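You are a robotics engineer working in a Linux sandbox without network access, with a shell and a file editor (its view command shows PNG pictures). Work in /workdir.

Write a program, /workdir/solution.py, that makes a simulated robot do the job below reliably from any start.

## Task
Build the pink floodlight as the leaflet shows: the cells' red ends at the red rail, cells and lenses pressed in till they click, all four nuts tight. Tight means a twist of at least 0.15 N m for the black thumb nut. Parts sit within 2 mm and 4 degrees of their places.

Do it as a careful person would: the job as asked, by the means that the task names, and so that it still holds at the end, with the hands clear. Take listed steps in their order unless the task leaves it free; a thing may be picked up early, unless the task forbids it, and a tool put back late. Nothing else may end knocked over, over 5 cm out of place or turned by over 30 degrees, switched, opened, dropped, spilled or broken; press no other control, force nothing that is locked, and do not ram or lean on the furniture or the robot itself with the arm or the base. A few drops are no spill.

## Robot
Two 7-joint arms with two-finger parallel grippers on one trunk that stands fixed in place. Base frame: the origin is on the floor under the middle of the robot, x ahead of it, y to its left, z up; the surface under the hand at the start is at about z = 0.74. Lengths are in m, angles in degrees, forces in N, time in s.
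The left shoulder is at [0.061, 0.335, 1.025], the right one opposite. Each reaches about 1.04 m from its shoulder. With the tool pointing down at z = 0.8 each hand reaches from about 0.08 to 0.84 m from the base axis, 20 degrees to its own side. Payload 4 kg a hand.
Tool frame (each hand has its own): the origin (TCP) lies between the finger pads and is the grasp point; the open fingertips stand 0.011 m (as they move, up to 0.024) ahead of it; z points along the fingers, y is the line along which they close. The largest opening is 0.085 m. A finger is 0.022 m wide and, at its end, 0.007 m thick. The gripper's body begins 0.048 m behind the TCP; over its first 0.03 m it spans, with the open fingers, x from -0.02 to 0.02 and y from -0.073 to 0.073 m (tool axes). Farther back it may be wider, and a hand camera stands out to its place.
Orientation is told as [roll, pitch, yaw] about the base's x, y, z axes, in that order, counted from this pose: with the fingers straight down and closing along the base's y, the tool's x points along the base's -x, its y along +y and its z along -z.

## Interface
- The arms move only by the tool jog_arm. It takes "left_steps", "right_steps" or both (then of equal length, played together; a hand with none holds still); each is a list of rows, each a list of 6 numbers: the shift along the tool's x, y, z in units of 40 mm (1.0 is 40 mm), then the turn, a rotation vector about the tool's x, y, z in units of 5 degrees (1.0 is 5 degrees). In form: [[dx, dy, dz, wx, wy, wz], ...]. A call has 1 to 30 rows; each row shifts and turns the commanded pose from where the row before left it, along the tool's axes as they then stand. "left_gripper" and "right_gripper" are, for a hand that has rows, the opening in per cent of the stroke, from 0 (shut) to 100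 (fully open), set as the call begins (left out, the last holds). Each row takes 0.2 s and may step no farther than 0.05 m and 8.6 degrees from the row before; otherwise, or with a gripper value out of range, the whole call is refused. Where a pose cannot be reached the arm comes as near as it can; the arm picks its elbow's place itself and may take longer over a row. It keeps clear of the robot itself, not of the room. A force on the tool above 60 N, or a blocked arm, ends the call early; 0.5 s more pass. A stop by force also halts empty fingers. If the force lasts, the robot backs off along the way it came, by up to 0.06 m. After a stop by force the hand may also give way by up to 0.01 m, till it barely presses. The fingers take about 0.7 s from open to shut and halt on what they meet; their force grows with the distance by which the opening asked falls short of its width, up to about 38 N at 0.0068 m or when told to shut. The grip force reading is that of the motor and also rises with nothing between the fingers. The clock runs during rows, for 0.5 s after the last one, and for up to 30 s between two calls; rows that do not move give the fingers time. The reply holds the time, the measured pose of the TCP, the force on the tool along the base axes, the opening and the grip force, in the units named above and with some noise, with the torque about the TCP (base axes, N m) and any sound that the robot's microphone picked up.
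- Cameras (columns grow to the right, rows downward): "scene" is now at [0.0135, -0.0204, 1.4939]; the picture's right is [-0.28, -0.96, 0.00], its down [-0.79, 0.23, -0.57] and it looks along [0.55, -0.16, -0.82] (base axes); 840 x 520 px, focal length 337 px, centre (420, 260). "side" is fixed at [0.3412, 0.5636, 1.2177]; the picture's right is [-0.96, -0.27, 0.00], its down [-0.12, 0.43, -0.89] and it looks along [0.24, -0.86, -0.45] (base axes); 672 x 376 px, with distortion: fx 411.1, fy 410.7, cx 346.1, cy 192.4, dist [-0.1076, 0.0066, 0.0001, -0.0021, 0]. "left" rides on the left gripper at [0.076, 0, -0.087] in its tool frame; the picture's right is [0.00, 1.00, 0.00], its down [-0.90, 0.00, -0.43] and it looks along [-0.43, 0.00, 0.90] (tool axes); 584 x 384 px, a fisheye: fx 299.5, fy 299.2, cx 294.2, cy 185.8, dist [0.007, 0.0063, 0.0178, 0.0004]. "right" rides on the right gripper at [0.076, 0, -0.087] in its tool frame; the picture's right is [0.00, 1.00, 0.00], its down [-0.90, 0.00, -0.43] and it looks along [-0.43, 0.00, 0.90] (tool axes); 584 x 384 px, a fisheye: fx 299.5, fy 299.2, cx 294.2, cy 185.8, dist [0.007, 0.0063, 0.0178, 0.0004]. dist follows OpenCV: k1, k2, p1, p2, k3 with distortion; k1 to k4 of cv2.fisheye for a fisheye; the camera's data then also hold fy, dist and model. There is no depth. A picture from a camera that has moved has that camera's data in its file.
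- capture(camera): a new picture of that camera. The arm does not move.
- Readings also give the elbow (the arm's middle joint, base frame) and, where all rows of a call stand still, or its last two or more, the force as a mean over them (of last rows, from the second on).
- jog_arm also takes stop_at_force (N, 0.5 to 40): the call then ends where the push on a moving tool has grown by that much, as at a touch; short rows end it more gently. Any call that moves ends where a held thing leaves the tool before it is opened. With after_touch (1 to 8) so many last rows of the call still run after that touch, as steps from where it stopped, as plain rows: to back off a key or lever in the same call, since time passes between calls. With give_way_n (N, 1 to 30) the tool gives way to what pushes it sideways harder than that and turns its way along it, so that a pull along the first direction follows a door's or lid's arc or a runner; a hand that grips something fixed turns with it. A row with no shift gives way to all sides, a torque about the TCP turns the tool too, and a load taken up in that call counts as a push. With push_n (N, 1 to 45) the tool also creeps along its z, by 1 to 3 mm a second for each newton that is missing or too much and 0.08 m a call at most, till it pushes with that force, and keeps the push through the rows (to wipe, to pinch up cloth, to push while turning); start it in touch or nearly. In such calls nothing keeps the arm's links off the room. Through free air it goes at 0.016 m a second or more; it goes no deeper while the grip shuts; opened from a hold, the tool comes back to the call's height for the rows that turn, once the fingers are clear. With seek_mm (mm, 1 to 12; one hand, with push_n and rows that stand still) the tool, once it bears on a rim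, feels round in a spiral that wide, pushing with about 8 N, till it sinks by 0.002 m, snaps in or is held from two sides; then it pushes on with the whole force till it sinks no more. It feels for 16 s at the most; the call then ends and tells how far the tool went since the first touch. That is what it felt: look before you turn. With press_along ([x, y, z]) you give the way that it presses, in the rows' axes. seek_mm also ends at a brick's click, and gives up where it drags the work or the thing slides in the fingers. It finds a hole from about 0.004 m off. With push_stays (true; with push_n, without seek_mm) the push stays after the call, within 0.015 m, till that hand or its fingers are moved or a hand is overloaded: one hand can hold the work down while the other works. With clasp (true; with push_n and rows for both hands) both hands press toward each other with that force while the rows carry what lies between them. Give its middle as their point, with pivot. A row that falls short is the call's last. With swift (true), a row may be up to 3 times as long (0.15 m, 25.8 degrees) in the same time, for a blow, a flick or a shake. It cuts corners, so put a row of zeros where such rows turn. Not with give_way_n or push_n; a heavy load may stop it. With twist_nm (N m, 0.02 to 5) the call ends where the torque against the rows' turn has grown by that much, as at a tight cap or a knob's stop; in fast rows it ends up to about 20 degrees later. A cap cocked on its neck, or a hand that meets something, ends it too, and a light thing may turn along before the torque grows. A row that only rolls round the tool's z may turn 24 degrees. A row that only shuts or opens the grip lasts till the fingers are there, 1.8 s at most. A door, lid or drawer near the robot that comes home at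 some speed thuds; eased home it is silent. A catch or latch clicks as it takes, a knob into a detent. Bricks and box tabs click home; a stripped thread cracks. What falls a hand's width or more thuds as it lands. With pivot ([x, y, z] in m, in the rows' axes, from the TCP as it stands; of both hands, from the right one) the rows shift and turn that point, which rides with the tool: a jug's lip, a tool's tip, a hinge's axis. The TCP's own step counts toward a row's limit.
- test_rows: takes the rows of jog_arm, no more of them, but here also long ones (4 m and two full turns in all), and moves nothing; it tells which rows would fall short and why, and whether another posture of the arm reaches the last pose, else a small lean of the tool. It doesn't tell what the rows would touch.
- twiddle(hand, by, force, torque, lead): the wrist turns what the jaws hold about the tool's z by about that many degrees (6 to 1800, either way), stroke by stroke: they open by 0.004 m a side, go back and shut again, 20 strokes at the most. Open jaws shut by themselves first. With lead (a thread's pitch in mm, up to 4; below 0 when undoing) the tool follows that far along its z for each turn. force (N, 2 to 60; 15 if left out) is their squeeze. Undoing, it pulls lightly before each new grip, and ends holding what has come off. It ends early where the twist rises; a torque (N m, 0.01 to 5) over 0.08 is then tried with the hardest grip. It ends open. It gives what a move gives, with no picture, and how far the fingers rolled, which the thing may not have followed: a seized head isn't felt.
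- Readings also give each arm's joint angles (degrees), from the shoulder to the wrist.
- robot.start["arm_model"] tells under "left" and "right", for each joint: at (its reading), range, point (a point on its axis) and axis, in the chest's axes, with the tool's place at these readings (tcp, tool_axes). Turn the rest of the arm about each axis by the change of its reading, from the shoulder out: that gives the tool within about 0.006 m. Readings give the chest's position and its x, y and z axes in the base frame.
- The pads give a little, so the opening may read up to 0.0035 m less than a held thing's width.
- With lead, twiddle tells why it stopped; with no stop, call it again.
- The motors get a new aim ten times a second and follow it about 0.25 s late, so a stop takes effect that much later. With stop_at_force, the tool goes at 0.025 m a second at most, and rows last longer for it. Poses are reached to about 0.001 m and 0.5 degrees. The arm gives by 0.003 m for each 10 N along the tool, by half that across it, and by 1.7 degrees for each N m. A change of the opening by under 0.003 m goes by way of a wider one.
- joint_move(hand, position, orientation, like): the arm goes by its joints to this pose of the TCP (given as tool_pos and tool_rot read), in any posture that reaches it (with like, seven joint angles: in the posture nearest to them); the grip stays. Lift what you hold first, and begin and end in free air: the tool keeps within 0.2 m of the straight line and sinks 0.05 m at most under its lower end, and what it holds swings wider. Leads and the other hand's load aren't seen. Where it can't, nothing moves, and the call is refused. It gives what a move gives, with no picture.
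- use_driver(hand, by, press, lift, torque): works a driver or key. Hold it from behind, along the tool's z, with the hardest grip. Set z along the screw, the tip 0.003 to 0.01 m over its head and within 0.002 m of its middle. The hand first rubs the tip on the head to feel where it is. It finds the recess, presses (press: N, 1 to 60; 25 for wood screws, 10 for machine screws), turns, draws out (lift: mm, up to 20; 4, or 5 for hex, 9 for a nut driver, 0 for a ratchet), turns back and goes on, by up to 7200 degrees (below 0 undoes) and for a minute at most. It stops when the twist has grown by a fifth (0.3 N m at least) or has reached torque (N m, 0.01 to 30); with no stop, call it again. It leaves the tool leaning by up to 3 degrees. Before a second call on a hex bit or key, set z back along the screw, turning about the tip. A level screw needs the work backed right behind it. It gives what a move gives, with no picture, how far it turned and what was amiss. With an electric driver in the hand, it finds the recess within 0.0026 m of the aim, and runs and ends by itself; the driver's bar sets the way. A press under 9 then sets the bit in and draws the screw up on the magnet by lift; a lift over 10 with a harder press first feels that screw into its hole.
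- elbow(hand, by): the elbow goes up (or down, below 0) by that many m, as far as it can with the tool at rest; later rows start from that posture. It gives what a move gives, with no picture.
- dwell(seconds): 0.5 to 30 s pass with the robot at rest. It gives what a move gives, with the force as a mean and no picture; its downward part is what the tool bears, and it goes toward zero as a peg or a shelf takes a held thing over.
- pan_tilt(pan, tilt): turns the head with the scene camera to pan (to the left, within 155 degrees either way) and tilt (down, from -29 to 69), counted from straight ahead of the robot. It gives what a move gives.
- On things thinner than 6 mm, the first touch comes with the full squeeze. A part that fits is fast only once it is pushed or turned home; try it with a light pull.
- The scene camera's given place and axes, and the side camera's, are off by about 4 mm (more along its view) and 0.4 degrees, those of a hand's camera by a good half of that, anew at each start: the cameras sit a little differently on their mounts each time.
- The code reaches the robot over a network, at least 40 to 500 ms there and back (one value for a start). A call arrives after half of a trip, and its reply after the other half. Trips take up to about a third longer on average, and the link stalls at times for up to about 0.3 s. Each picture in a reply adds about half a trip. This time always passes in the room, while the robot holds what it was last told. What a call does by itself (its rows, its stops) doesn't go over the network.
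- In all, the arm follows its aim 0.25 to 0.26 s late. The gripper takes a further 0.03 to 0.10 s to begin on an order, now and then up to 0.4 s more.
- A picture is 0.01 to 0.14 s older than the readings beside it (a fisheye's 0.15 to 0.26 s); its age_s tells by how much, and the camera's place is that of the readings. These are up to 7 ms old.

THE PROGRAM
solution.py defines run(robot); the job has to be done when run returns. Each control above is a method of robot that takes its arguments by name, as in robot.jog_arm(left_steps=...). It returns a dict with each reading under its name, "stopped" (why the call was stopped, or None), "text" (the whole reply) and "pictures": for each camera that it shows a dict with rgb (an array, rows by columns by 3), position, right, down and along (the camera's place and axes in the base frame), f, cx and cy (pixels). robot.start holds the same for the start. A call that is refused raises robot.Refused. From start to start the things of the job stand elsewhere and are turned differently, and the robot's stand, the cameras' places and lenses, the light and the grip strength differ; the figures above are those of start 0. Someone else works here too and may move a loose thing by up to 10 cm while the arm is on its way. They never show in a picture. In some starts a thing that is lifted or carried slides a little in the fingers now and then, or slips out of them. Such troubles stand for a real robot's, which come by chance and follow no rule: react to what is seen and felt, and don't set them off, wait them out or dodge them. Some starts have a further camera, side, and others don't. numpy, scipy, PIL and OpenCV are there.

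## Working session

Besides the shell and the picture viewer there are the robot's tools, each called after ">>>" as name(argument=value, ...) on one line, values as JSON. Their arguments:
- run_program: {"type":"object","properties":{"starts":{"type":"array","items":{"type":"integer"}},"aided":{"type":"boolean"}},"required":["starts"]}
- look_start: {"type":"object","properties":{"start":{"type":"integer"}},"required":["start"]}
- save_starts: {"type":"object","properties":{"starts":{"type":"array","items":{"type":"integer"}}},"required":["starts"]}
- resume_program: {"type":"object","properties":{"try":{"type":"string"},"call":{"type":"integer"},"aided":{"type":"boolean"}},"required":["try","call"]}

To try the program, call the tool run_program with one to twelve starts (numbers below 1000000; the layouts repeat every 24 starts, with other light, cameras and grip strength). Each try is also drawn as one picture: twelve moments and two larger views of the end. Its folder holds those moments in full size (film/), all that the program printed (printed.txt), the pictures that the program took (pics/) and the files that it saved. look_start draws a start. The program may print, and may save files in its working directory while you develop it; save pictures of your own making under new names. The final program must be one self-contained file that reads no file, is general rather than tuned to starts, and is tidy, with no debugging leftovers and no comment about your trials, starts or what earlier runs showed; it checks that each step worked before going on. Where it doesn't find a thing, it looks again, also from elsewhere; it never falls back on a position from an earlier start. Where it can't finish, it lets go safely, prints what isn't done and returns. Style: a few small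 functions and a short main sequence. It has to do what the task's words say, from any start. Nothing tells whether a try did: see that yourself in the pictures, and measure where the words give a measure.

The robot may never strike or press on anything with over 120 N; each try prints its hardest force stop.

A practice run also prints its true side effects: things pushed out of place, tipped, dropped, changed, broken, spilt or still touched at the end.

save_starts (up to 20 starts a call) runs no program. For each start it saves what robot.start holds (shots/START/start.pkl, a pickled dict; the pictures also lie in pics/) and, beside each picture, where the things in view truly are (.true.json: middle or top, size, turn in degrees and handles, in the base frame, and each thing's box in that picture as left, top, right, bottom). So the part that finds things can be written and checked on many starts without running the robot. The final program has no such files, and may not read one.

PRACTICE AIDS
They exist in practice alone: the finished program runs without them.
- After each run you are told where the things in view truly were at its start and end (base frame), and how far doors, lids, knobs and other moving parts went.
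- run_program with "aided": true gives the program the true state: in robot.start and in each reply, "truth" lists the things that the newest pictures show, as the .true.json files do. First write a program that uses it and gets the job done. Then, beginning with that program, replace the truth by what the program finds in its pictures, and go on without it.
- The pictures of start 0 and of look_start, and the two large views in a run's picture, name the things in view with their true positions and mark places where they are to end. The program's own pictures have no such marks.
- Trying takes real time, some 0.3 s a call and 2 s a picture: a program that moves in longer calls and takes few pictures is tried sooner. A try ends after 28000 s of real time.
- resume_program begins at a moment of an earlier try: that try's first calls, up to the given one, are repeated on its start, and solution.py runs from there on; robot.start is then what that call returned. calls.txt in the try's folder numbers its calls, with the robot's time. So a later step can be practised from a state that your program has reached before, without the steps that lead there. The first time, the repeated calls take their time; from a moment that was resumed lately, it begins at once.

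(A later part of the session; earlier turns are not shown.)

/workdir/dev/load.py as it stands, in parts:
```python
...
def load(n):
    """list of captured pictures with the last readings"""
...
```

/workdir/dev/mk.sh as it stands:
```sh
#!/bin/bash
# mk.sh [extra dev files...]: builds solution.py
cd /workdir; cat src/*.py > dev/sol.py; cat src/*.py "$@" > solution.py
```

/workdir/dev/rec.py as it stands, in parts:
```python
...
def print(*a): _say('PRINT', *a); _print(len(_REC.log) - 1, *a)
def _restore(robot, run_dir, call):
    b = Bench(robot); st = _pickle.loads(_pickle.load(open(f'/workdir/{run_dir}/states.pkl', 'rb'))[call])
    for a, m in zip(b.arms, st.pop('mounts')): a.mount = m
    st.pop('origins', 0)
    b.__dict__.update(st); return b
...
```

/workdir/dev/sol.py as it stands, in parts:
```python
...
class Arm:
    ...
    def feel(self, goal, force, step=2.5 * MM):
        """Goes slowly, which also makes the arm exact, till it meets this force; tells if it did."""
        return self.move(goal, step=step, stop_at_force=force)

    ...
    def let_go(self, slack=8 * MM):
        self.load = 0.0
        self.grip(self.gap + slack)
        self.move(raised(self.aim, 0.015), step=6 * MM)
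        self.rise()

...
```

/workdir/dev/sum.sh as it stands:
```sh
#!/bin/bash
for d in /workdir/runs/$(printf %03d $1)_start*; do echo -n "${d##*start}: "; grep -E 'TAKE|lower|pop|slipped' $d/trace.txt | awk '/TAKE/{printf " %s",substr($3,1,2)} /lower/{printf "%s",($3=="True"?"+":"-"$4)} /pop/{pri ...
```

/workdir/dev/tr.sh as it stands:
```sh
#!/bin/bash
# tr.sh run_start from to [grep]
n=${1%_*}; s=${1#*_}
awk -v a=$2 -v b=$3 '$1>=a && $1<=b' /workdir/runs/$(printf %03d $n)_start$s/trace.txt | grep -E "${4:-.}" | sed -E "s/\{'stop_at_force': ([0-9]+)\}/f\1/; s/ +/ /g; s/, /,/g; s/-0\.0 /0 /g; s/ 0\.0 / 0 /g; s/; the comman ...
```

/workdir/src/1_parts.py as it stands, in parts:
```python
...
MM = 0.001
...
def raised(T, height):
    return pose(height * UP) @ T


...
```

>>> run_program(starts=[42,43,44,45,46,47,48,49,50,51,52,53])

```text
start 42: the program ran to its end; ended at 968 s after 528 calls; force stops 0; side effects: none; picture: runs/030_start42/film.png
truly, at the start (base frame, m): floodlight case middle [0.719, -0.158, 0.775], turned -90.0 degrees; lamp board middle [0.546, -0.436, 0.748], turned 60.0 degrees; pink filter middle [0.759, -0.383, 0.746], turned -90.0 degrees; front frame middle [0.759, 0.067, 0.751], turned -90.0 degrees; lithium cell middle [0.598, 0.19, 0.754], turned 0.0 degrees; lithium cell middle [0.611, 0.098, 0.759], turned 93.0 degrees; lithium cell middle [0.555, 0.032, 0.749], turned 15.0 degrees; lamp lens middle [0.556, -0.056, 0.749], turned -144.0 degrees; lamp lens middle [0.505, -0.044, 0.749], turned -120.0 degrees; lamp lens middle [0.543, -0.178, 0.749], turned -77.0 degrees; lamp lens middle [0.606, -0.039, 0.749], turned 15.0 degrees; lamp lens middle [0.511, -0.143, 0.749], turned -15.0 degrees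; lamp lens middle [0.612, -0.271, 0.749], turned -86.0 degrees; black thumb nut middle [0.517, -0.248, 0.748], turned -76.0 degrees; black thumb nut middle [0.499, -0.34, 0.748], turned 5.0 degrees; black thumb nut middle [0.582, -0.207, 0.748], turned -116.0 degrees
truly, at the end (base frame, m): floodlight case middle [0.72, -0.159, 0.775], turned -90.0 degrees; lamp board middle [0.721, -0.159, 0.776], turned 90.0 degrees; pink filter middle [0.721, -0.159, 0.796], turned 90.0 degrees; front frame middle [0.72, -0.158, 0.807], turned -90.0 degrees; lithium cell middle [0.72, -0.159, 0.757], turned -90.0 degrees; lithium cell middle [0.72, -0.121, 0.757], turned -90.0 degrees; lithium cell middle [0.72, -0.197, 0.757], turned -90.0 degrees; lamp lens middle [0.745, -0.159, 0.779], turned 148.0 degrees; lamp lens middle [0.697, -0.199, 0.779], turned -149.0 degrees; lamp lens middle [0.697, -0.159, 0.779], turned -88.0 degrees; lamp lens middle [0.745, -0.199, 0.779], turned -56.0 degrees; lamp lens middle [0.697, -0.119, 0.779], turned -43.0 degrees; lamp lens middle [0.745, -0.119, 0.779], turned -103.0 degrees; black thumb nut middle [0.678, -0.245, 0.809], turned -105.0 degrees; black thumb nut middle [0.678, -0.073, 0.809], turned 7.0 degrees; black thumb nut middle [0.762, -0.245, 0.809], turned -144.0 degrees
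49 a finger met something beside the cell; trying again
526 The floodlight is built.
real 2501 cpu 36

start 43: the program ran to its end; ended at 996 s after 526 calls; force stops 0; side effects: none; picture: runs/030_start43/film.png
truly, at the start (base frame, m): floodlight case middle [0.683, -0.123, 0.775], turned -90.0 degrees; lamp board middle [0.547, -0.427, 0.748], turned -79.0 degrees; pink filter middle [0.723, -0.348, 0.746], turned -90.0 degrees; front frame middle [0.712, 0.11, 0.751], turned -85.0 degrees; lithium cell middle [0.614, 0.287, 0.749], turned -120.0 degrees; lithium cell middle [0.493, 0.064, 0.749], turned -157.0 degrees; lithium cell middle [0.583, 0.085, 0.759], turned -90.0 degrees; lamp lens middle [0.457, 0.004, 0.749], turned 28.0 degrees; lamp lens middle [0.461, -0.065, 0.749], turned -108.0 degrees; lamp lens middle [0.492, -0.1, 0.749], turned -86.0 degrees; lamp lens middle [0.531, -0.021, 0.749], turned -44.0 degrees; lamp lens middle [0.56, -0.05, 0.749], turned 171.0 degrees; lamp lens middle [0.605, -0.179, 0.749], turned -119.0 degrees; black thumb nut middle [0.457, -0.187, 0.748], turned -102.0 degrees; black thumb nut middle [0.501, -0.255, 0.748], turned 25.0 degrees; black thumb nut middle [0.512, -0.173, 0.748], turned -59.0 degrees
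truly, at the end (base frame, m): floodlight case middle [0.686, -0.122, 0.775], turned -91.0 degrees; lamp board middle [0.686, -0.122, 0.776], turned 89.0 degrees; pink filter middle [0.686, -0.122, 0.796], turned 89.0 degrees; front frame middle [0.685, -0.121, 0.807], turned -91.0 degrees; lithium cell middle [0.686, -0.084, 0.757], turned -90.0 degrees; lithium cell middle [0.685, -0.16, 0.757], turned -91.0 degrees; lithium cell middle [0.686, -0.122, 0.757], turned -91.0 degrees; lamp lens middle [0.663, -0.082, 0.779], turned 17.0 degrees; lamp lens middle [0.711, -0.082, 0.779], turned -135.0 degrees; lamp lens middle [0.71, -0.162, 0.779], turned -116.0 degrees; lamp lens middle [0.662, -0.122, 0.779], turned -73.0 degrees; lamp lens middle [0.71, -0.122, 0.779], turned 169.0 degrees; lamp lens middle [0.662, -0.162, 0.779], turned -123.0 degrees; black thumb nut middle [0.645, -0.036, 0.809], turned -85.0 degrees; black thumb nut middle [0.643, -0.208, 0.809], turned 33.0 degrees; black thumb nut middle [0.727, -0.209, 0.809], turned -62.0 degrees
71 the cell is no longer where it was; trying again
524 The floodlight is built.
real 2545 cpu 36

start 44: the program ran to its end; ended at 1199 s after 544 calls; force stops 0; side effects: none; picture: runs/030_start44/film.png
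truly, at the start (base frame, m): floodlight case middle [0.719, -0.087, 0.775], turned -90.0 degrees; lamp board middle [0.603, -0.347, 0.748], turned -76.0 degrees; pink filter middle [0.767, -0.326, 0.746], turned -97.0 degrees; front frame middle [0.759, 0.138, 0.751], turned -90.0 degrees; lithium cell middle [0.624, 0.266, 0.749], turned -43.0 degrees; lithium cell middle [0.513, 0.185, 0.749], turned 66.0 degrees; lithium cell middle [0.613, 0.124, 0.759], turned -91.0 degrees; lamp lens middle [0.507, 0.039, 0.749], turned -35.0 degrees; lamp lens middle [0.565, 0.054, 0.749], turned -89.0 degrees; lamp lens middle [0.499, -0.189, 0.749], turned -111.0 degrees; lamp lens middle [0.64, 0.049, 0.749], turned -65.0 degrees; lamp lens middle [0.565, -0.026, 0.749], turned -109.0 degrees; lamp lens middle [0.616, -0.116, 0.749], turned -102.0 degrees; black thumb nut middle [0.54, -0.105, 0.748], turned -84.0 degrees; black thumb nut middle [0.499, -0.258, 0.748], turned 70.0 degrees; black thumb nut middle [0.563, -0.157, 0.748], turned -78.0 degrees
truly, at the end (base frame, m): floodlight case middle [0.722, -0.087, 0.775], turned -88.0 degrees; lamp board middle [0.722, -0.087, 0.776], turned 92.0 degrees; pink filter middle [0.722, -0.087, 0.796], turned -87.0 degrees; front frame middle [0.721, -0.087, 0.807], turned -88.0 degrees; lithium cell middle [0.723, -0.125, 0.757], turned 92.0 degrees; lithium cell middle [0.72, -0.049, 0.757], turned -88.0 degrees; lithium cell middle [0.722, -0.087, 0.757], turned -88.0 degrees; lamp lens middle [0.698, -0.088, 0.779], turned -106.0 degrees; lamp lens middle [0.747, -0.126, 0.779], turned -161.0 degrees; lamp lens middle [0.696, -0.048, 0.779], turned -126.0 degrees; lamp lens middle [0.746, -0.086, 0.779], turned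 -64.0 degrees; lamp lens middle [0.7, -0.128, 0.779], turned -134.0 degrees; lamp lens middle [0.744, -0.046, 0.779], turned -115.0 degrees; black thumb nut middle [0.683, -0.174, 0.809], turned -113.0 degrees; black thumb nut middle [0.677, -0.002, 0.809], turned 90.0 degrees; black thumb nut middle [0.767, -0.171, 0.809], turned -81.0 degrees
393 the nut has shifted in the fingers; trying again
542 The floodlight is built.
real 2863 cpu 35

start 45: the program ran to its end; ended at 1013 s after 569 calls; force stops 0; side effects: none; picture: runs/030_start45/film.png
truly, at the start (base frame, m): floodlight case middle [0.683, -0.052, 0.775], turned -90.0 degrees; lamp board middle [0.571, -0.314, 0.748], turned -88.0 degrees; pink filter middle [0.726, -0.292, 0.746], turned -95.0 degrees; front frame middle [0.723, 0.173, 0.751], turned -90.0 degrees; lithium cell middle [0.612, 0.299, 0.749], turned 104.0 degrees; lithium cell middle [0.486, 0.051, 0.749], turned -130.0 degrees; lithium cell middle [0.596, 0.159, 0.759], turned -81.0 degrees; lamp lens middle [0.487, 0.139, 0.749], turned -53.0 degrees; lamp lens middle [0.544, 0.098, 0.749], turned 21.0 degrees; lamp lens middle [0.466, -0.023, 0.749], turned 55.0 degrees; lamp lens middle [0.582, 0.063, 0.749], turned 16.0 degrees; lamp lens middle [0.528, -0.006, 0.749], turned -99.0 degrees; lamp lens middle [0.56, -0.05, 0.749], turned -112.0 degrees; black thumb nut middle [0.495, -0.117, 0.748], turned -89.0 degrees; black thumb nut middle [0.48, -0.18, 0.748], turned -92.0 degrees; black thumb nut middle [0.616, -0.18, 0.748], turned -100.0 degrees
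truly, at the end (base frame, m): floodlight case middle [0.686, -0.052, 0.775], turned -89.0 degrees; lamp board middle [0.686, -0.052, 0.776], turned -89.0 degrees; pink filter middle [0.686, -0.053, 0.796], turned -89.0 degrees; front frame middle [0.685, -0.052, 0.807], turned -89.0 degrees; lithium cell middle [0.686, -0.09, 0.758], turned -89.0 degrees; lithium cell middle [0.685, -0.014, 0.757], turned -90.0 degrees; lithium cell middle [0.686, -0.052, 0.757], turned -89.0 degrees; lamp lens middle [0.663, -0.093, 0.779], turned -95.0 degrees; lamp lens middle [0.662, -0.053, 0.779], turned 39.0 degrees; lamp lens middle [0.711, -0.092, 0.779], turned 18.0 degrees; lamp lens middle [0.71, -0.052, 0.779], turned 2.0 degrees; lamp lens middle [0.71, -0.012, 0.779], turned -130.0 degrees; lamp lens middle [0.662, -0.013, 0.779], turned -139.0 degrees; black thumb nut middle [0.645, -0.139, 0.809], turned -104.0 degrees; black thumb nut middle [0.642, 0.033, 0.809], turned -88.0 degrees; black thumb nut middle [0.726, 0.034, 0.809], turned -104.0 degrees
318 a part slipped out of the left hand; trying again
341 a part slipped out of the left hand; trying again
567 The floodlight is built.
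real 2563 cpu 40

start 46: the program ran to its end; ended at 1084 s after 552 calls; force stops 0; side effects: none; picture: runs/030_start46/film.png
truly, at the start (base frame, m): floodlight case middle [0.683, -0.123, 0.775], turned -90.0 degrees; lamp board middle [0.572, -0.378, 0.748], turned -90.0 degrees; pink filter middle [0.723, -0.352, 0.746], turned -90.0 degrees; front frame middle [0.727, 0.095, 0.751], turned -87.0 degrees; lithium cell middle [0.611, 0.268, 0.749], turned 160.0 degrees; lithium cell middle [0.48, 0.167, 0.749], turned -118.0 degrees; lithium cell middle [0.516, 0.086, 0.754], turned -80.0 degrees; lamp lens middle [0.443, 0.021, 0.749], turned -85.0 degrees; lamp lens middle [0.487, -0.051, 0.749], turned -95.0 degrees; lamp lens middle [0.462, -0.105, 0.749], turned 15.0 degrees; lamp lens middle [0.576, -0.025, 0.749], turned -110.0 degrees; lamp lens middle [0.53, -0.075, 0.749], turned -93.0 degrees; lamp lens middle [0.56, -0.108, 0.749], turned -107.0 degrees; black thumb nut middle [0.481, -0.175, 0.748], turned -84.0 degrees; black thumb nut middle [0.628, -0.275, 0.748], turned -60.0 degrees; black thumb nut middle [0.551, -0.171, 0.748], turned -90.0 degrees
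truly, at the end (base frame, m): floodlight case middle [0.689, -0.122, 0.775], turned -90.0 degrees; lamp board middle [0.689, -0.123, 0.776], turned -90.0 degrees; pink filter middle [0.689, -0.122, 0.796], turned 90.0 degrees; front frame middle [0.688, -0.123, 0.807], turned -90.0 degrees; lithium cell middle [0.689, -0.16, 0.757], turned -90.0 degrees; lithium cell middle [0.689, -0.122, 0.757], turned -90.0 degrees; lithium cell middle [0.689, -0.084, 0.757], turned -90.0 degrees; lamp lens middle [0.665, -0.083, 0.779], turned -132.0 degrees; lamp lens middle [0.665, -0.163, 0.779], turned -123.0 degrees; lamp lens middle [0.665, -0.123, 0.779], turned -11.0 degrees; lamp lens middle [0.713, -0.083, 0.779], turned -141.0 degrees; lamp lens middle [0.713, -0.163, 0.779], turned -128.0 degrees; lamp lens middle [0.713, -0.123, 0.779], turned -139.0 degrees; black thumb nut middle [0.647, -0.208, 0.809], turned -95.0 degrees; black thumb nut middle [0.731, -0.037, 0.809], turned -68.0 degrees; black thumb nut middle [0.731, -0.209, 0.809], turned -103.0 degrees
121 the board is no longer where it was; trying again
550 The floodlight is built.
real 2660 cpu 36

start 47: the program ran to its end; ended at 1050 s after 549 calls; force stops 0; side effects: none; picture: runs/030_start47/film.png
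truly, at the start (base frame, m): floodlight case middle [0.683, -0.123, 0.775], turned -90.0 degrees; lamp board middle [0.517, -0.443, 0.748], turned 15.0 degrees; pink filter middle [0.718, -0.369, 0.746], turned -93.0 degrees; front frame middle [0.733, 0.117, 0.751], turned -95.0 degrees; lithium cell middle [0.634, 0.236, 0.749], turned 28.0 degrees; lithium cell middle [0.545, 0.162, 0.759], turned 98.0 degrees; lithium cell middle [0.551, 0.12, 0.759], turned -82.0 degrees; lamp lens middle [0.501, 0.007, 0.749], turned 110.0 degrees; lamp lens middle [0.491, -0.064, 0.749], turned -84.0 degrees; lamp lens middle [0.515, -0.149, 0.749], turned -82.0 degrees; lamp lens middle [0.57, 0.04, 0.749], turned -68.0 degrees; lamp lens middle [0.555, -0.058, 0.749], turned -91.0 degrees; lamp lens middle [0.608, -0.076, 0.749], turned -113.0 degrees; black thumb nut middle [0.518, -0.289, 0.748], turned -104.0 degrees; black thumb nut middle [0.471, -0.226, 0.748], turned -62.0 degrees; black thumb nut middle [0.617, -0.29, 0.748], turned -118.0 degrees
truly, at the end (base frame, m): floodlight case middle [0.685, -0.128, 0.775], turned -91.0 degrees; lamp board middle [0.685, -0.128, 0.776], turned 89.0 degrees; pink filter middle [0.686, -0.129, 0.796], turned 89.0 degrees; front frame middle [0.685, -0.128, 0.807], turned -91.0 degrees; lithium cell middle [0.686, -0.09, 0.757], turned -90.0 degrees; lithium cell middle [0.685, -0.166, 0.757], turned -91.0 degrees; lithium cell middle [0.685, -0.128, 0.757], turned -91.0 degrees; lamp lens middle [0.709, -0.169, 0.779], turned 36.0 degrees; lamp lens middle [0.71, -0.089, 0.779], turned -123.0 degrees; lamp lens middle [0.662, -0.088, 0.779], turned -108.0 degrees; lamp lens middle [0.661, -0.128, 0.779], turned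 -108.0 degrees; lamp lens middle [0.709, -0.129, 0.779], turned 178.0 degrees; lamp lens middle [0.661, -0.168, 0.779], turned 169.0 degrees; black thumb nut middle [0.645, -0.042, 0.809], turned -95.0 degrees; black thumb nut middle [0.642, -0.214, 0.809], turned -74.0 degrees; black thumb nut middle [0.729, -0.043, 0.809], turned -109.0 degrees
547 The floodlight is built.
real 2691 cpu 34

start 48: the program ran to its end; ended at 1010 s after 545 calls; force stops 0; side effects: none; picture: runs/030_start48/film.png
truly, at the start (base frame, m): floodlight case middle [0.683, -0.193, 0.775], turned -90.0 degrees; lamp board middle [0.528, -0.495, 0.748], turned 178.0 degrees; pink filter middle [0.72, -0.426, 0.746], turned -92.0 degrees; front frame middle [0.711, 0.03, 0.751], turned -86.0 degrees; lithium cell middle [0.483, 0.124, 0.749], turned -128.0 degrees; lithium cell middle [0.582, 0.067, 0.759], turned 91.0 degrees; lithium cell middle [0.49, 0.013, 0.749], turned 53.0 degrees; lamp lens middle [0.492, -0.092, 0.749], turned 11.0 degrees; lamp lens middle [0.471, -0.289, 0.749], turned -162.0 degrees; lamp lens middle [0.472, -0.186, 0.749], turned -113.0 degrees; lamp lens middle [0.557, -0.064, 0.749], turned -95.0 degrees; lamp lens middle [0.547, -0.123, 0.749], turned 150.0 degrees; lamp lens middle [0.578, -0.223, 0.749], turned -78.0 degrees; black thumb nut middle [0.485, -0.238, 0.748], turned -116.0 degrees; black thumb nut middle [0.479, -0.351, 0.748], turned -104.0 degrees; black thumb nut middle [0.622, -0.337, 0.748], turned -64.0 degrees
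truly, at the end (base frame, m): floodlight case middle [0.688, -0.194, 0.775], turned -89.0 degrees; lamp board middle [0.688, -0.195, 0.776], turned -89.0 degrees; pink filter middle [0.688, -0.195, 0.796], turned 91.0 degrees; front frame middle [0.688, -0.194, 0.807], turned -89.0 degrees; lithium cell middle [0.688, -0.194, 0.757], turned -89.0 degrees; lithium cell middle [0.687, -0.156, 0.757], turned -89.0 degrees; lithium cell middle [0.689, -0.232, 0.757], turned -89.0 degrees; lamp lens middle [0.712, -0.195, 0.779], turned -12.0 degrees; lamp lens middle [0.663, -0.155, 0.779], turned -174.0 degrees; lamp lens middle [0.713, -0.235, 0.779], turned -125.0 degrees; lamp lens middle [0.711, -0.155, 0.779], turned -154.0 degrees; lamp lens middle [0.665, -0.235, 0.779], turned 83.0 degrees; lamp lens middle [0.664, -0.195, 0.779], turned -95.0 degrees; black thumb nut middle [0.648, -0.281, 0.809], turned -150.0 degrees; black thumb nut middle [0.645, -0.109, 0.809], turned -122.0 degrees; black thumb nut middle [0.732, -0.28, 0.809], turned -110.0 degrees
288 a part slipped out of the right hand; trying again
543 The floodlight is built.
real 2701 cpu 34

start 49: the program ran to its end; ended at 953 s after 514 calls; force stops 0; side effects: none; picture: runs/030_start49/film.png
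truly, at the start (base frame, m): floodlight case middle [0.683, -0.052, 0.775], turned -90.0 degrees; lamp board middle [0.573, -0.309, 0.748], turned -83.0 degrees; pink filter middle [0.723, -0.277, 0.746], turned -90.0 degrees; front frame middle [0.701, 0.166, 0.751], turned -87.0 degrees; lithium cell middle [0.579, 0.334, 0.749], turned -139.0 degrees; lithium cell middle [0.495, 0.228, 0.749], turned 46.0 degrees; lithium cell middle [0.58, 0.147, 0.759], turned -102.0 degrees; lamp lens middle [0.453, 0.07, 0.749], turned -96.0 degrees; lamp lens middle [0.503, 0.034, 0.749], turned -70.0 degrees; lamp lens middle [0.48, -0.131, 0.749], turned 78.0 degrees; lamp lens middle [0.538, 0.072, 0.749], turned -168.0 degrees; lamp lens middle [0.513, -0.021, 0.749], turned -85.0 degrees; lamp lens middle [0.567, 0.025, 0.749], turned -72.0 degrees; black thumb nut middle [0.504, -0.087, 0.748], turned -86.0 degrees; black thumb nut middle [0.458, -0.063, 0.748], turned 45.0 degrees; black thumb nut middle [0.551, -0.1, 0.748], turned -90.0 degrees
truly, at the end (base frame, m): floodlight case middle [0.683, -0.052, 0.775], turned -89.0 degrees; lamp board middle [0.684, -0.052, 0.776], turned 91.0 degrees; pink filter middle [0.684, -0.053, 0.796], turned -89.0 degrees; front frame middle [0.682, -0.052, 0.807], turned -89.0 degrees; lithium cell middle [0.683, -0.014, 0.757], turned -90.0 degrees; lithium cell middle [0.684, -0.09, 0.757], turned -89.0 degrees; lithium cell middle [0.683, -0.052, 0.757], turned -90.0 degrees; lamp lens middle [0.66, -0.092, 0.779], turned -91.0 degrees; lamp lens middle [0.707, -0.011, 0.779], turned -159.0 degrees; lamp lens middle [0.659, -0.012, 0.779], turned 52.0 degrees; lamp lens middle [0.708, -0.051, 0.779], turned 148.0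 degrees; lamp lens middle [0.66, -0.052, 0.779], turned -125.0 degrees; lamp lens middle [0.708, -0.091, 0.779], turned -112.0 degrees; black thumb nut middle [0.642, -0.139, 0.809], turned -100.0 degrees; black thumb nut middle [0.724, 0.034, 0.809], turned 9.0 degrees; black thumb nut middle [0.726, -0.138, 0.809], turned -109.0 degrees
512 The floodlight is built.
real 2376 cpu 32

start 50: the program ran to its end; ended at 1031 s after 524 calls; force stops 0; side effects: none; picture: runs/030_start50/film.png
truly, at the start (base frame, m): floodlight case middle [0.721, -0.022, 0.775], turned -80.0 degrees; lamp board middle [0.571, -0.35, 0.748], turned -24.0 degrees; pink filter middle [0.753, -0.27, 0.746], turned -43.0 degrees; front frame middle [0.747, 0.214, 0.751], turned -83.0 degrees; lithium cell middle [0.523, 0.3, 0.749], turned -20.0 degrees; lithium cell middle [0.619, 0.234, 0.759], turned 90.0 degrees; lithium cell middle [0.619, 0.192, 0.759], turned -90.0 degrees; lamp lens middle [0.553, 0.134, 0.749], turned -37.0 degrees; lamp lens middle [0.531, 0.081, 0.749], turned -89.0 degrees; lamp lens middle [0.483, -0.111, 0.749], turned -153.0 degrees; lamp lens middle [0.535, 0.008, 0.749], turned 111.0 degrees; lamp lens middle [0.58, 0.06, 0.749], turned -39.0 degrees; lamp lens middle [0.635, -0.098, 0.749], turned -97.0 degrees; black thumb nut middle [0.529, -0.064, 0.748], turned -90.0 degrees; black thumb nut middle [0.521, -0.175, 0.748], turned -116.0 degrees; black thumb nut middle [0.587, -0.064, 0.748], turned -90.0 degrees
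truly, at the end (base frame, m): floodlight case middle [0.723, -0.023, 0.775], turned -79.0 degrees; lamp board middle [0.722, -0.023, 0.776], turned -79.0 degrees; pink filter middle [0.723, -0.023, 0.796], turned -80.0 degrees; front frame middle [0.722, -0.023, 0.807], turned -79.0 degrees; lithium cell middle [0.723, -0.023, 0.757], turned 101.0 degrees; lithium cell middle [0.73, -0.061, 0.757], turned -79.0 degrees; lithium cell middle [0.715, 0.014, 0.757], turned -79.0 degrees; lamp lens middle [0.753, -0.058, 0.779], turned -75.0 degrees; lamp lens middle [0.746, -0.019, 0.779], turned -121.0 degrees; lamp lens middle [0.699, -0.028, 0.779], turned -140.0 degrees; lamp lens middle [0.691, 0.012, 0.779], turned 151.0 degrees; lamp lens middle [0.738, 0.021, 0.779], turned 0.0 degrees; lamp lens middle [0.706, -0.067, 0.779], turned -115.0 degrees; black thumb nut middle [0.697, -0.116, 0.809], turned -101.0 degrees; black thumb nut middle [0.665, 0.053, 0.809], turned -127.0 degrees; black thumb nut middle [0.78, -0.1, 0.809], turned -98.0 degrees
71 the cell is no longer where it was; trying again
522 The floodlight is built.
real 2508 cpu 36

start 51: the program ran to its end; ended at 1108 s after 530 calls; force stops 0; side effects: none; picture: runs/030_start51/film.png
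truly, at the start (base frame, m): floodlight case middle [0.719, -0.158, 0.775], turned -90.0 degrees; lamp board middle [0.572, -0.446, 0.748], turned 99.0 degrees; pink filter middle [0.769, -0.39, 0.746], turned 142.0 degrees; front frame middle [0.759, 0.067, 0.751], turned -90.0 degrees; lithium cell middle [0.517, 0.168, 0.749], turned 174.0 degrees; lithium cell middle [0.622, 0.149, 0.759], turned 110.0 degrees; lithium cell middle [0.606, 0.054, 0.755], turned 164.0 degrees; lamp lens middle [0.502, -0.203, 0.749], turned 40.0 degrees; lamp lens middle [0.51, -0.05, 0.749], turned 83.0 degrees; lamp lens middle [0.549, 0.006, 0.749], turned -73.0 degrees; lamp lens middle [0.625, -0.022, 0.749], turned -57.0 degrees; lamp lens middle [0.589, -0.062, 0.749], turned -61.0 degrees; lamp lens middle [0.55, -0.147, 0.749], turned -53.0 degrees; black thumb nut middle [0.55, -0.271, 0.748], turned -151.0 degrees; black thumb nut middle [0.515, -0.337, 0.748], turned 97.0 degrees; black thumb nut middle [0.585, -0.217, 0.748], turned -99.0 degrees
truly, at the end (base frame, m): floodlight case middle [0.721, -0.158, 0.775], turned -89.0 degrees; lamp board middle [0.721, -0.159, 0.776], turned -89.0 degrees; pink filter middle [0.721, -0.158, 0.796], turned -89.0 degrees; front frame middle [0.721, -0.157, 0.807], turned -89.0 degrees; lithium cell middle [0.722, -0.196, 0.757], turned -89.0 degrees; lithium cell middle [0.721, -0.158, 0.757], turned -89.0 degrees; lithium cell middle [0.72, -0.12, 0.757], turned -89.0 degrees; lamp lens middle [0.697, -0.159, 0.779], turned 31.0 degrees; lamp lens middle [0.696, -0.119, 0.779], turned 58.0 degrees; lamp lens middle [0.746, -0.198, 0.779], turned -115.0 degrees; lamp lens middle [0.745, -0.158, 0.779], turned -80.0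 degrees; lamp lens middle [0.744, -0.118, 0.779], turned -118.0 degrees; lamp lens middle [0.698, -0.199, 0.779], turned -76.0 degrees; black thumb nut middle [0.681, -0.245, 0.809], turned -151.0 degrees; black thumb nut middle [0.677, -0.073, 0.809], turned 89.0 degrees; black thumb nut middle [0.765, -0.243, 0.809], turned -119.0 degrees
528 The floodlight is built.
real 2759 cpu 36

start 52: the program ran to its end; ended at 985 s after 542 calls; force stops 0; side effects: none; picture: runs/030_start52/film.png
truly, at the start (base frame, m): floodlight case middle [0.754, 0.019, 0.775], turned -90.0 degrees; lamp board middle [0.616, -0.322, 0.748], turned 116.0 degrees; pink filter middle [0.794, -0.206, 0.746], turned -90.0 degrees; front frame middle [0.781, 0.237, 0.751], turned -84.0 degrees; lithium cell middle [0.562, 0.338, 0.749], turned -126.0 degrees; lithium cell middle [0.543, 0.244, 0.749], turned -176.0 degrees; lithium cell middle [0.656, 0.272, 0.759], turned -70.0 degrees; lamp lens middle [0.521, 0.187, 0.749], turned 126.0 degrees; lamp lens middle [0.56, 0.154, 0.749], turned 144.0 degrees; lamp lens middle [0.586, -0.13, 0.749], turned -58.0 degrees; lamp lens middle [0.632, 0.184, 0.749], turned -90.0 degrees; lamp lens middle [0.667, 0.137, 0.749], turned -151.0 degrees; lamp lens middle [0.628, -0.014, 0.749], turned -66.0 degrees; black thumb nut middle [0.554, -0.053, 0.748], turned -33.0 degrees; black thumb nut middle [0.665, -0.107, 0.748], turned 145.0 degrees; black thumb nut middle [0.578, 0.083, 0.748], turned -52.0 degrees
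truly, at the end (base frame, m): floodlight case middle [0.754, 0.019, 0.775], turned -89.0 degrees; lamp board middle [0.754, 0.019, 0.776], turned 91.0 degrees; pink filter middle [0.755, 0.019, 0.796], turned -89.0 degrees; front frame middle [0.753, 0.019, 0.807], turned -89.0 degrees; lithium cell middle [0.753, 0.057, 0.757], turned 91.0 degrees; lithium cell middle [0.755, -0.019, 0.757], turned -90.0 degrees; lithium cell middle [0.754, 0.019, 0.757], turned -89.0 degrees; lamp lens middle [0.73, 0.019, 0.779], turned 128.0 degrees; lamp lens middle [0.73, 0.059, 0.779], turned 162.0 degrees; lamp lens middle [0.731, -0.021, 0.779], turned -84.0 degrees; lamp lens middle [0.778, 0.06, 0.779], turned -75.0 degrees; lamp lens middle [0.779, -0.02, 0.779], turned -164.0 degrees; lamp lens middle [0.778, 0.02, 0.779], turned -35.0 degrees; black thumb nut middle [0.713, -0.067, 0.809], turned -32.0 degrees; black thumb nut middle [0.795, 0.106, 0.809], turned 124.0 degrees; black thumb nut middle [0.797, -0.066, 0.809], turned -115.0 degrees
363 the nut has shifted in the fingers; trying again
540 The floodlight is built.
real 2629 cpu 34

start 53: the program ran to its end; ended at 1283 s after 600 calls; force stops 0; side effects: none; picture: runs/030_start53/film.png
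truly, at the start (base frame, m): floodlight case middle [0.754, -0.123, 0.775], turned -90.0 degrees; lamp board middle [0.649, -0.348, 0.748], turned -90.0 degrees; pink filter middle [0.794, -0.348, 0.746], turned -90.0 degrees; front frame middle [0.794, 0.102, 0.751], turned -90.0 degrees; lithium cell middle [0.568, 0.185, 0.749], turned -1.0 degrees; lithium cell middle [0.648, 0.14, 0.759], turned 84.0 degrees; lithium cell middle [0.565, 0.092, 0.749], turned -29.0 degrees; lamp lens middle [0.53, 0.01, 0.749], turned 65.0 degrees; lamp lens middle [0.521, -0.086, 0.749], turned 10.0 degrees; lamp lens middle [0.57, -0.035, 0.749], turned -97.0 degrees; lamp lens middle [0.666, -0.005, 0.749], turned -68.0 degrees; lamp lens middle [0.622, -0.058, 0.749], turned -90.0 degrees; lamp lens middle [0.648, -0.13, 0.749], turned -62.0 degrees; black thumb nut middle [0.553, -0.17, 0.748], turned -97.0 degrees; black thumb nut middle [0.527, -0.229, 0.748], turned -99.0 degrees; black thumb nut middle [0.622, -0.171, 0.748], turned -90.0 degrees
truly, at the end (base frame, m): floodlight case middle [0.762, -0.125, 0.775], turned -88.0 degrees; lamp board middle [0.763, -0.126, 0.776], turned -88.0 degrees; pink filter middle [0.763, -0.125, 0.796], turned -87.0 degrees; front frame middle [0.762, -0.125, 0.807], turned -88.0 degrees; lithium cell middle [0.762, -0.125, 0.757], turned -88.0 degrees; lithium cell middle [0.764, -0.163, 0.757], turned -88.0 degrees; lithium cell middle [0.761, -0.087, 0.757], turned 92.0 degrees; lamp lens middle [0.74, -0.167, 0.779], turned 54.0 degrees; lamp lens middle [0.737, -0.087, 0.779], turned 16.0 degrees; lamp lens middle [0.739, -0.127, 0.779], turned -126.0 degrees; lamp lens middle [0.788, -0.165, 0.779], turned -6.0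 degrees; lamp lens middle [0.785, -0.085, 0.779], turned -117.0 degrees; lamp lens middle [0.787, -0.125, 0.779], turned -76.0 degrees; black thumb nut middle [0.724, -0.213, 0.809], turned -83.0 degrees; black thumb nut middle [0.717, -0.041, 0.809], turned -104.0 degrees; black thumb nut middle [0.808, -0.209, 0.809], turned -103.0 degrees
65 the cell is no longer where it was; trying again
598 The floodlight is built.
real 2914 cpu 57
```

```bash
cd /workdir && cp -r src src_030 && dev/sum.sh 30; grep -h PULL runs/030_start*/trace.txt | awk '{print $3,$4,$7}' | tr -d ']' | sort -k3 -n | awk '{printf "%s %s %s; ",substr($1,1,2),substr($2,1,1),$3}'; echo; dev/tr.sh 30_45 20 125 'jog|lower|TAKE|seen_in' | cut -c1-170
```

```text
42:  ce+ ce+ ce+ bo+ le+ le+ le+ le+ le+ le+ fi+ fr+ nu+ nu+ nu+ nu+ fr fr
43:  ce+ ce+ ce+ bo+ le+ le+ le+ le+ le+ le+ fi+ fr+ nu+ nu+ nu+ nu+ fr fr
44:  ce+ ce+ ce+ bo+ le+ le+ le+ le+ le+ le+ fi+ fr+ nu+ nu+ nu nu+ nu+ fr fr
45:  ce+ ce+ ce-15.9+ bo+ le+ le+ le+ le+ le+ le+ fi+ fr(SLIP) fr(SLIP) fr+ nu+ nu+ nu+ nu+ fr fr
46:  ce+ ce+ ce+ bo+ le+ le+ le+ le+ le le+ le+ fi+ fr+ nu+ nu+ nu+ nu+ fr fr
47:  ce+ ce+ ce+ bo+ le+ le+ le+(pop) le+ le+ le le+ fi+ fr+ nu+ nu+ nu+ nu+ fr fr
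48:  ce+ ce+ ce+ bo+ le+ le+ le+ le+ le+ le+ fi(SLIP) fi+ fr+ nu+ nu+ nu+ nu+ fr fr
49:  ce+ ce+ ce+ bo+ le+ le+ le+ le+ le+ le+ fi+ fr+ nu+ nu+ nu+ nu+ fr fr
50:  ce+ ce+ ce+ bo+ le+ le+ le+ le+ le+ le+ fi+ fr+ nu+ nu+ nu+ nu+ fr fr
51:  ce+ ce+ ce ce+ bo+ le+ le+ le+ le+ le+ le+ fi+ fr+ nu+ nu+ nu+ nu+ fr fr
52:  ce+ ce+ ce+ bo+ le+ le+ le+ le+ le+ le+ fi+ fr+ nu+ nu nu+ nu+ nu+ fr fr
53:  ce ce ce+ ce+ ce+ bo+ le+ le+ le+ le+ le+ le+ fi+ fr fr+ nu+ nu+ nu+ nu+ fr fr
st T -6.3; st T -6.2; st T -6.0; st T -6.0; st T -6.0; st T -6.0; st T -5.9; st T -5.8; st T -5.8; st T -5.8; st T -5.7; st T -5.7; st T -5.7; st T -5.6; st T -5.5; st T -5.5; st T -5.4; st T -5.4; st T -5.3; st T -5.3; st T -5.2; st T -5.2; st T -5.2; st T -5.2; st T -5.2; st T -5.1; st T -5.1; st T -5.1; st T -5.0; st T -4.9; st T -4.8; st T -4.7; st T -4.7; st T -4.7; st T -4.6; st T -4.4; st T -4.4; st T -4.4; st T -4.4; st T -4.4; st T -4.3; st T -4.2; st T -4.1; st T -4.0; st T -3.9; st T -3.8; st T -3.6; st T -3.6; 
 49 jog l t 92.9 f5 [0.6147,0.2998,0.7709] [0.0,-5.7,-165.8] F [-0.6,-0.4,-0.3] M -0.03 g 0.0298 
 50 TAKE cell left cost 2.2 gap 0.0179 real 237
 57 jog l t 107.8 f4 [0.6797,-0.0878,0.7835] [-6.0,-7.7,0.7] F [-0.3,-0.1,-1.6] M -0.01 g 0.0179 STOP
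 58 jog l t 110.1 f13 [0.6806,-0.0888,0.7787] [-6.0,-7.7,0.7] F [-0.4,-0.1,2.6] M 0.15 g 0.0179 STOP heard: snap
 58 lower True 2.2
 63 fit seen_in_place cell 683.8 -90.9 748.0 | 0 0 -0.2 q 1.00 d [-0.1 -0.2 0. ] 
 74 jog r t 138.5 f5 [0.4862,0.0515,0.7669] [-0.2,0.1,139.5] F [0.2,-0.3,0.8] M -0.03 g 0.0302 
 75 TAKE cell right cost 0.2 gap 0.018 real 342
 81 jog r t 149.2 f4 [0.6819,-0.0163,0.781] [-6.0,0.2,179.6] F [0.5,-0.3,-0.1] M 0.02 g 0.018 STOP
 82 jog r t 151.6 f13 [0.6823,-0.0165,0.7751] [-6.0,0.2,179.7] F [0.0,0.3,1.1] M 0 g 0.018 STOP heard: snap
 82 lower True 0.7
 87 fit seen_in_place cell 683.1 -14.3 748.0 | 0 0.0 -0.5 q 1.00 d [-0.2 0.3 0. ] 
100 jog r t 182.0 f5 [0.5913,0.1584,0.7786] [0.2,9.1,-171.4] F [0.1,-0.6,-0.8] M 0 g 0.03 
101 TAKE cell right cost 0.9 gap 0.0177 real 448
107 jog r t 192.1 f4 [0.6819,-0.0522,0.7927] [0.0,9.2,-179.7] F [-0.2,-0.8,0.2] M 0.01 g 0.0177 STOP
107 lower False 15.9
111 jog r t 197.5 f4 [0.6784,-0.0529,0.7826] [-0.1,8.8,-179.8] F [0.1,1.2,-1.2] M -0.02 g 0.0177 STOP
112 jog r t 199.8 f13 [0.6786,-0.0526,0.7768] [0.0,8.9,-179.7] F [-1.1,0.5,1.7] M 0.01 g 0.0177 STOP heard: snap
112 lower True 0.3
117 fit seen_in_place cell 682.9 -52.5 748.0 | 0 0 0.2 q 0.97 d [-0.2 0.4 0. ] 
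```

```bash
cd /workdir && dev/tr.sh 30_42 36 66 | cut -c1-170; ls runs/030_start45; cat runs/030_start45/printed.txt | head
```

```text
 38 fit track case 718.7 -158.0 740.1 | 0 0 0.1 q 0.78 d [-0.4 -0.2 0. ] 
 45 fit examine cell 554.4 33.2 742.1 | 0 -0.4 104.5 q 0.87 d [-0.1 0.7 2.1] 
 45 fit examine cell 554.9 32.6 740.1 | 0 0.0 104.6 q 0.83 d [ 0.4 -0.6 0.1] 
 47 fit take cell 555.1 31.9 740.1 | 0 0 104.5 q 1.00 d [ 0.2 -0.7 0. ] 
 49 jog r t 96.5 f5 [0.5571,0.0323,0.7731] [-0.1,0.0,-75.8] F [0.0,-0.5,1.6] M 0 g 0.0299 STOP
 49 PRINT a finger met something beside the cell; trying again
 52 fit track case 718.6 -158.2 740.0 | 0 0 0.0 q 0.77 d [-0. -0.1 -0. ] 
 59 fit examine cell 554.3 33.2 741.8 | 0 -0.7 104.5 q 0.90 d [-0.1 0.7 1.8] 
 59 fit examine cell 554.7 32.5 740.1 | 0 0.0 104.6 q 0.86 d [ 0.4 -0.7 0.1] 
 61 fit take cell 555.2 32.2 740.1 | 0 0.0 104.6 q 0.91 d [ 0.6 -0.3 0. ] 
 63 jog r t 120.8 f5 [0.5555,0.0319,0.7673] [0.2,0.0,-75.3] F [0.1,-1.1,2.2] M 0.03 g 0.0303 
 64 TAKE cell right cost 0.1 gap 0.0182 real 284
 66 fit regard cell 716.2 -197.8 833.6 | -6.3 -0.1 0.4 q 0.98 d [ 0.4 -0.3 0. ] 
 66 fit regard cell 717.2 -197.6 835.2 | -6.3 -1.8 0.6 q 0.98 d [ 1.4 -0.1 1.6] 
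 66 fit track case 718.0 -158.3 740.0 | 0 0.0 0 q 0.92 d [-0.6 -0.2 0. ] 
calls.txt
film
film.png
fits.pkl
log.pkl
pics
printed.txt
solution.py
states.pkl
trace.txt
318 a part slipped out of the left hand; trying again
341 a part slipped out of the left hand; trying again
567 The floodlight is built.
real 2563 cpu 40
```

```bash
cd /workdir && dev/tr.sh 30_45 46 58 | cut -c1-170; cat > dev/t42.py <<'E'
from load import *
import sys
for d in sorted(sum([glob.glob('/workdir/runs/%s_*'%a) for a in sys.argv[1:]],[])):
    log=pickle.load(open(d+'/log.pkl','rb'))
    tr=[r['truth'] for n,k,r in log if r.get('truth')]
    if not tr: continue
    t=tr[-1]
    print(d[-11:],[(o['name'].split()[-1][:2],round(o['foot_top_z'][0]*1000-740,1),round(o['foot_top_z'][1]*1000-740,1),o['tilt']) for o in t if o['name'] in('lithium cell',)],[o['tilt'] for o in t if o['name'] not in('lithium cell',)])
print(t[4])
E
python dev/t42.py 022 023 | tr -d "'" | sed 's/\.0//g; s/, / /g'
```

```text
 47 fit take cell 613.1 299.3 741.3 | 0 3.3 -166.0 q 0.94 d [0.4 0.2 0. ] 
 49 jog l t 92.9 f5 [0.6147,0.2998,0.7709] [0.0,-5.7,-165.8] F [-0.6,-0.4,-0.3] M -0.03 g 0.0298 
 50 TAKE cell left cost 2.2 gap 0.0179 real 237
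 53 fit regard cell 683.3 -89.6 832.7 | -5.9 -0.4 0.1 q 0.68 d [0.5 0.1 0.5] 
 53 fit regard cell 682.5 -89.5 833.9 | -5.9 -0.8 0.2 q 0.91 d [-0.3 0.2 1.7] 
 53 fit track case 683.5 -51.5 740.1 | 0 0 0.1 q 0.95 d [0.3 0.4 0.1] 
 55 fit regard cell 683.2 -89.0 778.4 | -6.0 -0.5 0.4 q 0.94 d [0.1 0.2 0.4] 
 55 fit regard cell 683.6 -89.1 778.1 | -6.0 -1.6 0.5 q 0.97 d [ 0.5 0.2 -0. ] 
 55 fit track case 683.3 -51.9 739.9 | -0.1 -0.1 0.2 q 0.80 d [-0.2 -0.4 -0.1] 
 57 jog l t 107.8 f4 [0.6797,-0.0878,0.7835] [-6.0,-7.7,0.7] F [-0.3,-0.1,-1.6] M -0.01 g 0.0179 STOP
 58 jog l t 110.1 f13 [0.6806,-0.0888,0.7787] [-6.0,-7.7,0.7] F [-0.4,-0.1,2.6] M 0.15 g 0.0179 STOP heard: snap
 58 lower True 2.2
/022_start0 [(ce 7 28 7) (ce 8 26 0) (ce 8 27 4)] [0 0 0 0 0 0 0 0 0 0 0 0 0]
022_start10 [(ce 7 27 6) (ce 7 27 5) (ce 8 28 2)] [0 0 0 0 0 0 0 0 0 0 0 0 0]
022_start11 [(ce 6 28 164) (ce 7 27 96) (ce 7 27 4)] [0 0 0 0 0 0 0 0 0 0 0 0 0]
022_start14 [(ce 7 27 6) (ce 8 26 90) (ce 8 27 1)] [0 0 0 0 0 0 0 0 0 0 0 0 0]
022_start15 [(ce 8 26 3) (ce 5 29 22) (ce 8 26 0)] [0 0 0 0 0 0 0 0 0 0 0 0 0]
022_start16 [(ce 6 28 161) (ce 4 30 45) (ce 7 28 78)] [0 0 0 0 0 0 0 0 0 0 0 0 0]
022_start17 [(ce 8 26 0) (ce 8 26 2) (ce 7 27 5)] [0 0 0 0 0 0 0 0 0 0 0 0 0]
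022_start19 [(ce 7 27 5) (ce 8 27 3) (ce 8 26 0)] [0 0 0 0 0 0 0 0 0 0 0 0 0]
/022_start2 [(ce 8 26 3) (ce 7 27 6) (ce 8 26 0)] [0 0 0 0 0 0 0 0 0 0 0 0 0]
/022_start6 [(ce 8 27 4) (ce 7 29 6) (ce 8 26 0)] [0 0 0 0 0 0 0 0 0 0 0 0 0]
/022_start8 [(ce 7 27 4) (ce 8 26 0) (ce 7 27 5)] [0 0 0 0 0 0 0 0 0 0 0 0 0]
/022_start9 [(ce 7 27 6) (ce 8 27 3) (ce 8 28 3)] [0 0 0 0 0 0 0 0 0 0 0 0 0]
/023_start0 [(ce 8 26 1) (ce 7 27 5) (ce 8 26 2)] [0 0 0 0 0 0 0 0 0 0 0 0 0]
/023_start1 [(ce 7 27 4) (ce 7 27 5) (ce 8 26 1)] [0 0 0 0 0 0 0 0 0 0 0 0 0]
023_start11 [(ce 6 28 165) (ce 8 27 177) (ce 8 26 3)] [0 0 0 0 0 0 0 0 0 0 0 0 0]
023_start20 [(ce 8 26 177) (ce 8 27 4) (ce 8 26 0)] [0 0 0 0 0 0 0 0 0 0 0 0 0]
023_start21 [(ce 7 27 5) (ce 7 27 4) (ce 8 26 0)] [0 0 0 0 0 0 0 0 0 0 0 0 0]
023_start22 [(ce 8 27 3) (ce 8 27 4) (ce 8 26 0)] [0 0 9 0 0 0 0 0 0 0 0 0 0]
023_start23 [(ce 7 27 4) (ce 8 27 3) (ce 8 26 0)] [0 0 0 0 0 0 0 0 0 0 0 0 0]
023_start29 [(ce 7 27 7) (ce 8 26 0) (ce 5 29 112)] [0 0 0 0 0 0 0 0 0 0 0 0 0]
/023_start4 [(ce 6 29 109) (ce 8 26 3) (ce 8 26 0)] [0 0 0 0 0 0 0 0 0 0 0 0 0]
/023_start9 [(ce 7 27 7) (ce 7 27 5) (ce 8 26 0)] [0 0 0 0 0 0 26 0 0 0 0 0 0]
{name: lithium cell centre: [0.688 -01 0.757] size: [018 065 018] yaw: -96 tilt: 7 foot_top_z: [0.747 0.767]}
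```

```bash
cd /workdir && for d in runs/030_start* runs/026_start*; do awk '/TAKE/{p=$3} /lower True/{if(p=="cell"||p=="lens")print p,$4}' $d/trace.txt; done | sort -k1,1 -k2,2n | awk '{a[$1]=a[$1]" "$2} END{for(k in a){n=split(a[k],v," "); print k,n,v[1],v[int(n*.1)],v[int(n/2)],v[int(n*.9)],v[n-2],v[n-1],v[n]}}'; cat > dev/x4.py <<'E'


def run(robot):
    bench = _restore(robot, 'runs/030_start45', 58); arm = bench.arms[0]
    def tell(tag):
        r = robot.capture(camera='left'); d = robot.dwell(seconds=1)
        print(tag, d['left_tool_pos'], d['left_ft_force'], [(t['centre'], t['tilt'], t['foot_top_z']) for t in r['truth'] if t['name'] in ('lithium cell', 'floodlight case') and t['centre'][0] > .65])
    tell('snapped')
    arm.feel(raised(arm.aim, -10 * MM), 10); tell('pressed')
    arm.let_go(3.4 * MM); tell('free')
E
dev/mk.sh dev/x4.py dev/rec.py
```

```text
cell 72 -4.5 -1.0 0.5 0.9 1.1 2.2 2.9
lens 144 -0.3 -0.1 0.2 0.5 0.9 0.9 1.5
```

>>> resume_program(try="runs/030_start45", call=58, aided=true)

```text
start 45: the program ran to its end; ended at 121 s after 10 calls; force stops 0; side effects: none; picture: runs/031_start45/film.png
truly, at the start (base frame, m): floodlight case middle [0.683, -0.052, 0.775], turned -90.0 degrees; lamp board middle [0.571, -0.314, 0.748], turned -88.0 degrees; pink filter middle [0.726, -0.292, 0.746], turned -95.0 degrees; front frame middle [0.723, 0.173, 0.751], turned -90.0 degrees; lithium cell middle [0.612, 0.299, 0.749], turned 104.0 degrees; lithium cell middle [0.486, 0.051, 0.749], turned -130.0 degrees; lithium cell middle [0.596, 0.159, 0.759], turned -81.0 degrees; lamp lens middle [0.487, 0.139, 0.749], turned -53.0 degrees; lamp lens middle [0.544, 0.098, 0.749], turned 21.0 degrees; lamp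 lens middle [0.466, -0.023, 0.749], turned 55.0 degrees; lamp lens middle [0.582, 0.063, 0.749], turned 16.0 degrees; lamp lens middle [0.528, -0.006, 0.749], turned -99.0 degrees; lamp lens middle [0.56, -0.05, 0.749], turned -112.0 degrees; black thumb nut middle [0.495, -0.117, 0.748], turned -89.0 degrees; black thumb nut middle [0.48, -0.18, 0.748], turned -92.0 degrees; black thumb nut middle [0.616, -0.18, 0.748], turned -100.0 degrees
truly, at the end (base frame, m): floodlight case middle [0.683, -0.052, 0.775], turned -90.0 degrees; lamp board middle [0.571, -0.314, 0.748], turned -88.0 degrees; pink filter middle [0.726, -0.292, 0.746], turned -95.0 degrees; front frame middle [0.723, 0.173, 0.751], turned -90.0 degrees; lithium cell middle [0.683, -0.09, 0.758], turned -90.0 degrees; lithium cell middle [0.486, 0.051, 0.749], turned -130.0 degrees; lithium cell middle [0.596, 0.159, 0.759], turned -81.0 degrees; lamp lens middle [0.487, 0.139, 0.749], turned -53.0 degrees; lamp lens middle [0.544, 0.098, 0.749], turned 21.0 degrees; lamp lens middle [0.466, -0.023, 0.749], turned 55.0 degrees; lamp lens middle [0.582, 0.063, 0.749], turned 16.0 degrees; lamp lens middle [0.528, -0.006, 0.749], turned -99.0 degrees; lamp lens middle [0.56, -0.05, 0.749], turned -112.0 degrees; black thumb nut middle [0.495, -0.117, 0.748], turned -89.0 degrees; black thumb nut middle [0.48, -0.18, 0.748], turned -92.0 degrees; black thumb nut middle [0.616, -0.18, 0.748], turned -100.0 degrees
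2 snapped [0.6796, -0.0878, 0.7788] [-0.3, 1.0, 1.5] [([0.684, -0.053, 0.775], 0, [0.74, 0.81]), ([0.684, -0.091, 0.758], 5, [0.747, 0.769])]
5 pressed [0.6799, -0.088, 0.7787] [-1.0, -0.7, 0.5] [([0.683, -0.052, 0.775], 0, [0.74, 0.81]), ([0.683, -0.09, 0.758], 5, [0.747, 0.769])]
10 free [0.68, -0.0879, 0.8623] [1.1, 0.2, -0.7] [([0.683, -0.052, 0.775], 0, [0.74, 0.81]), ([0.683, -0.09, 0.758], 5, [0.747, 0.769])]
real 21 cpu 1
```

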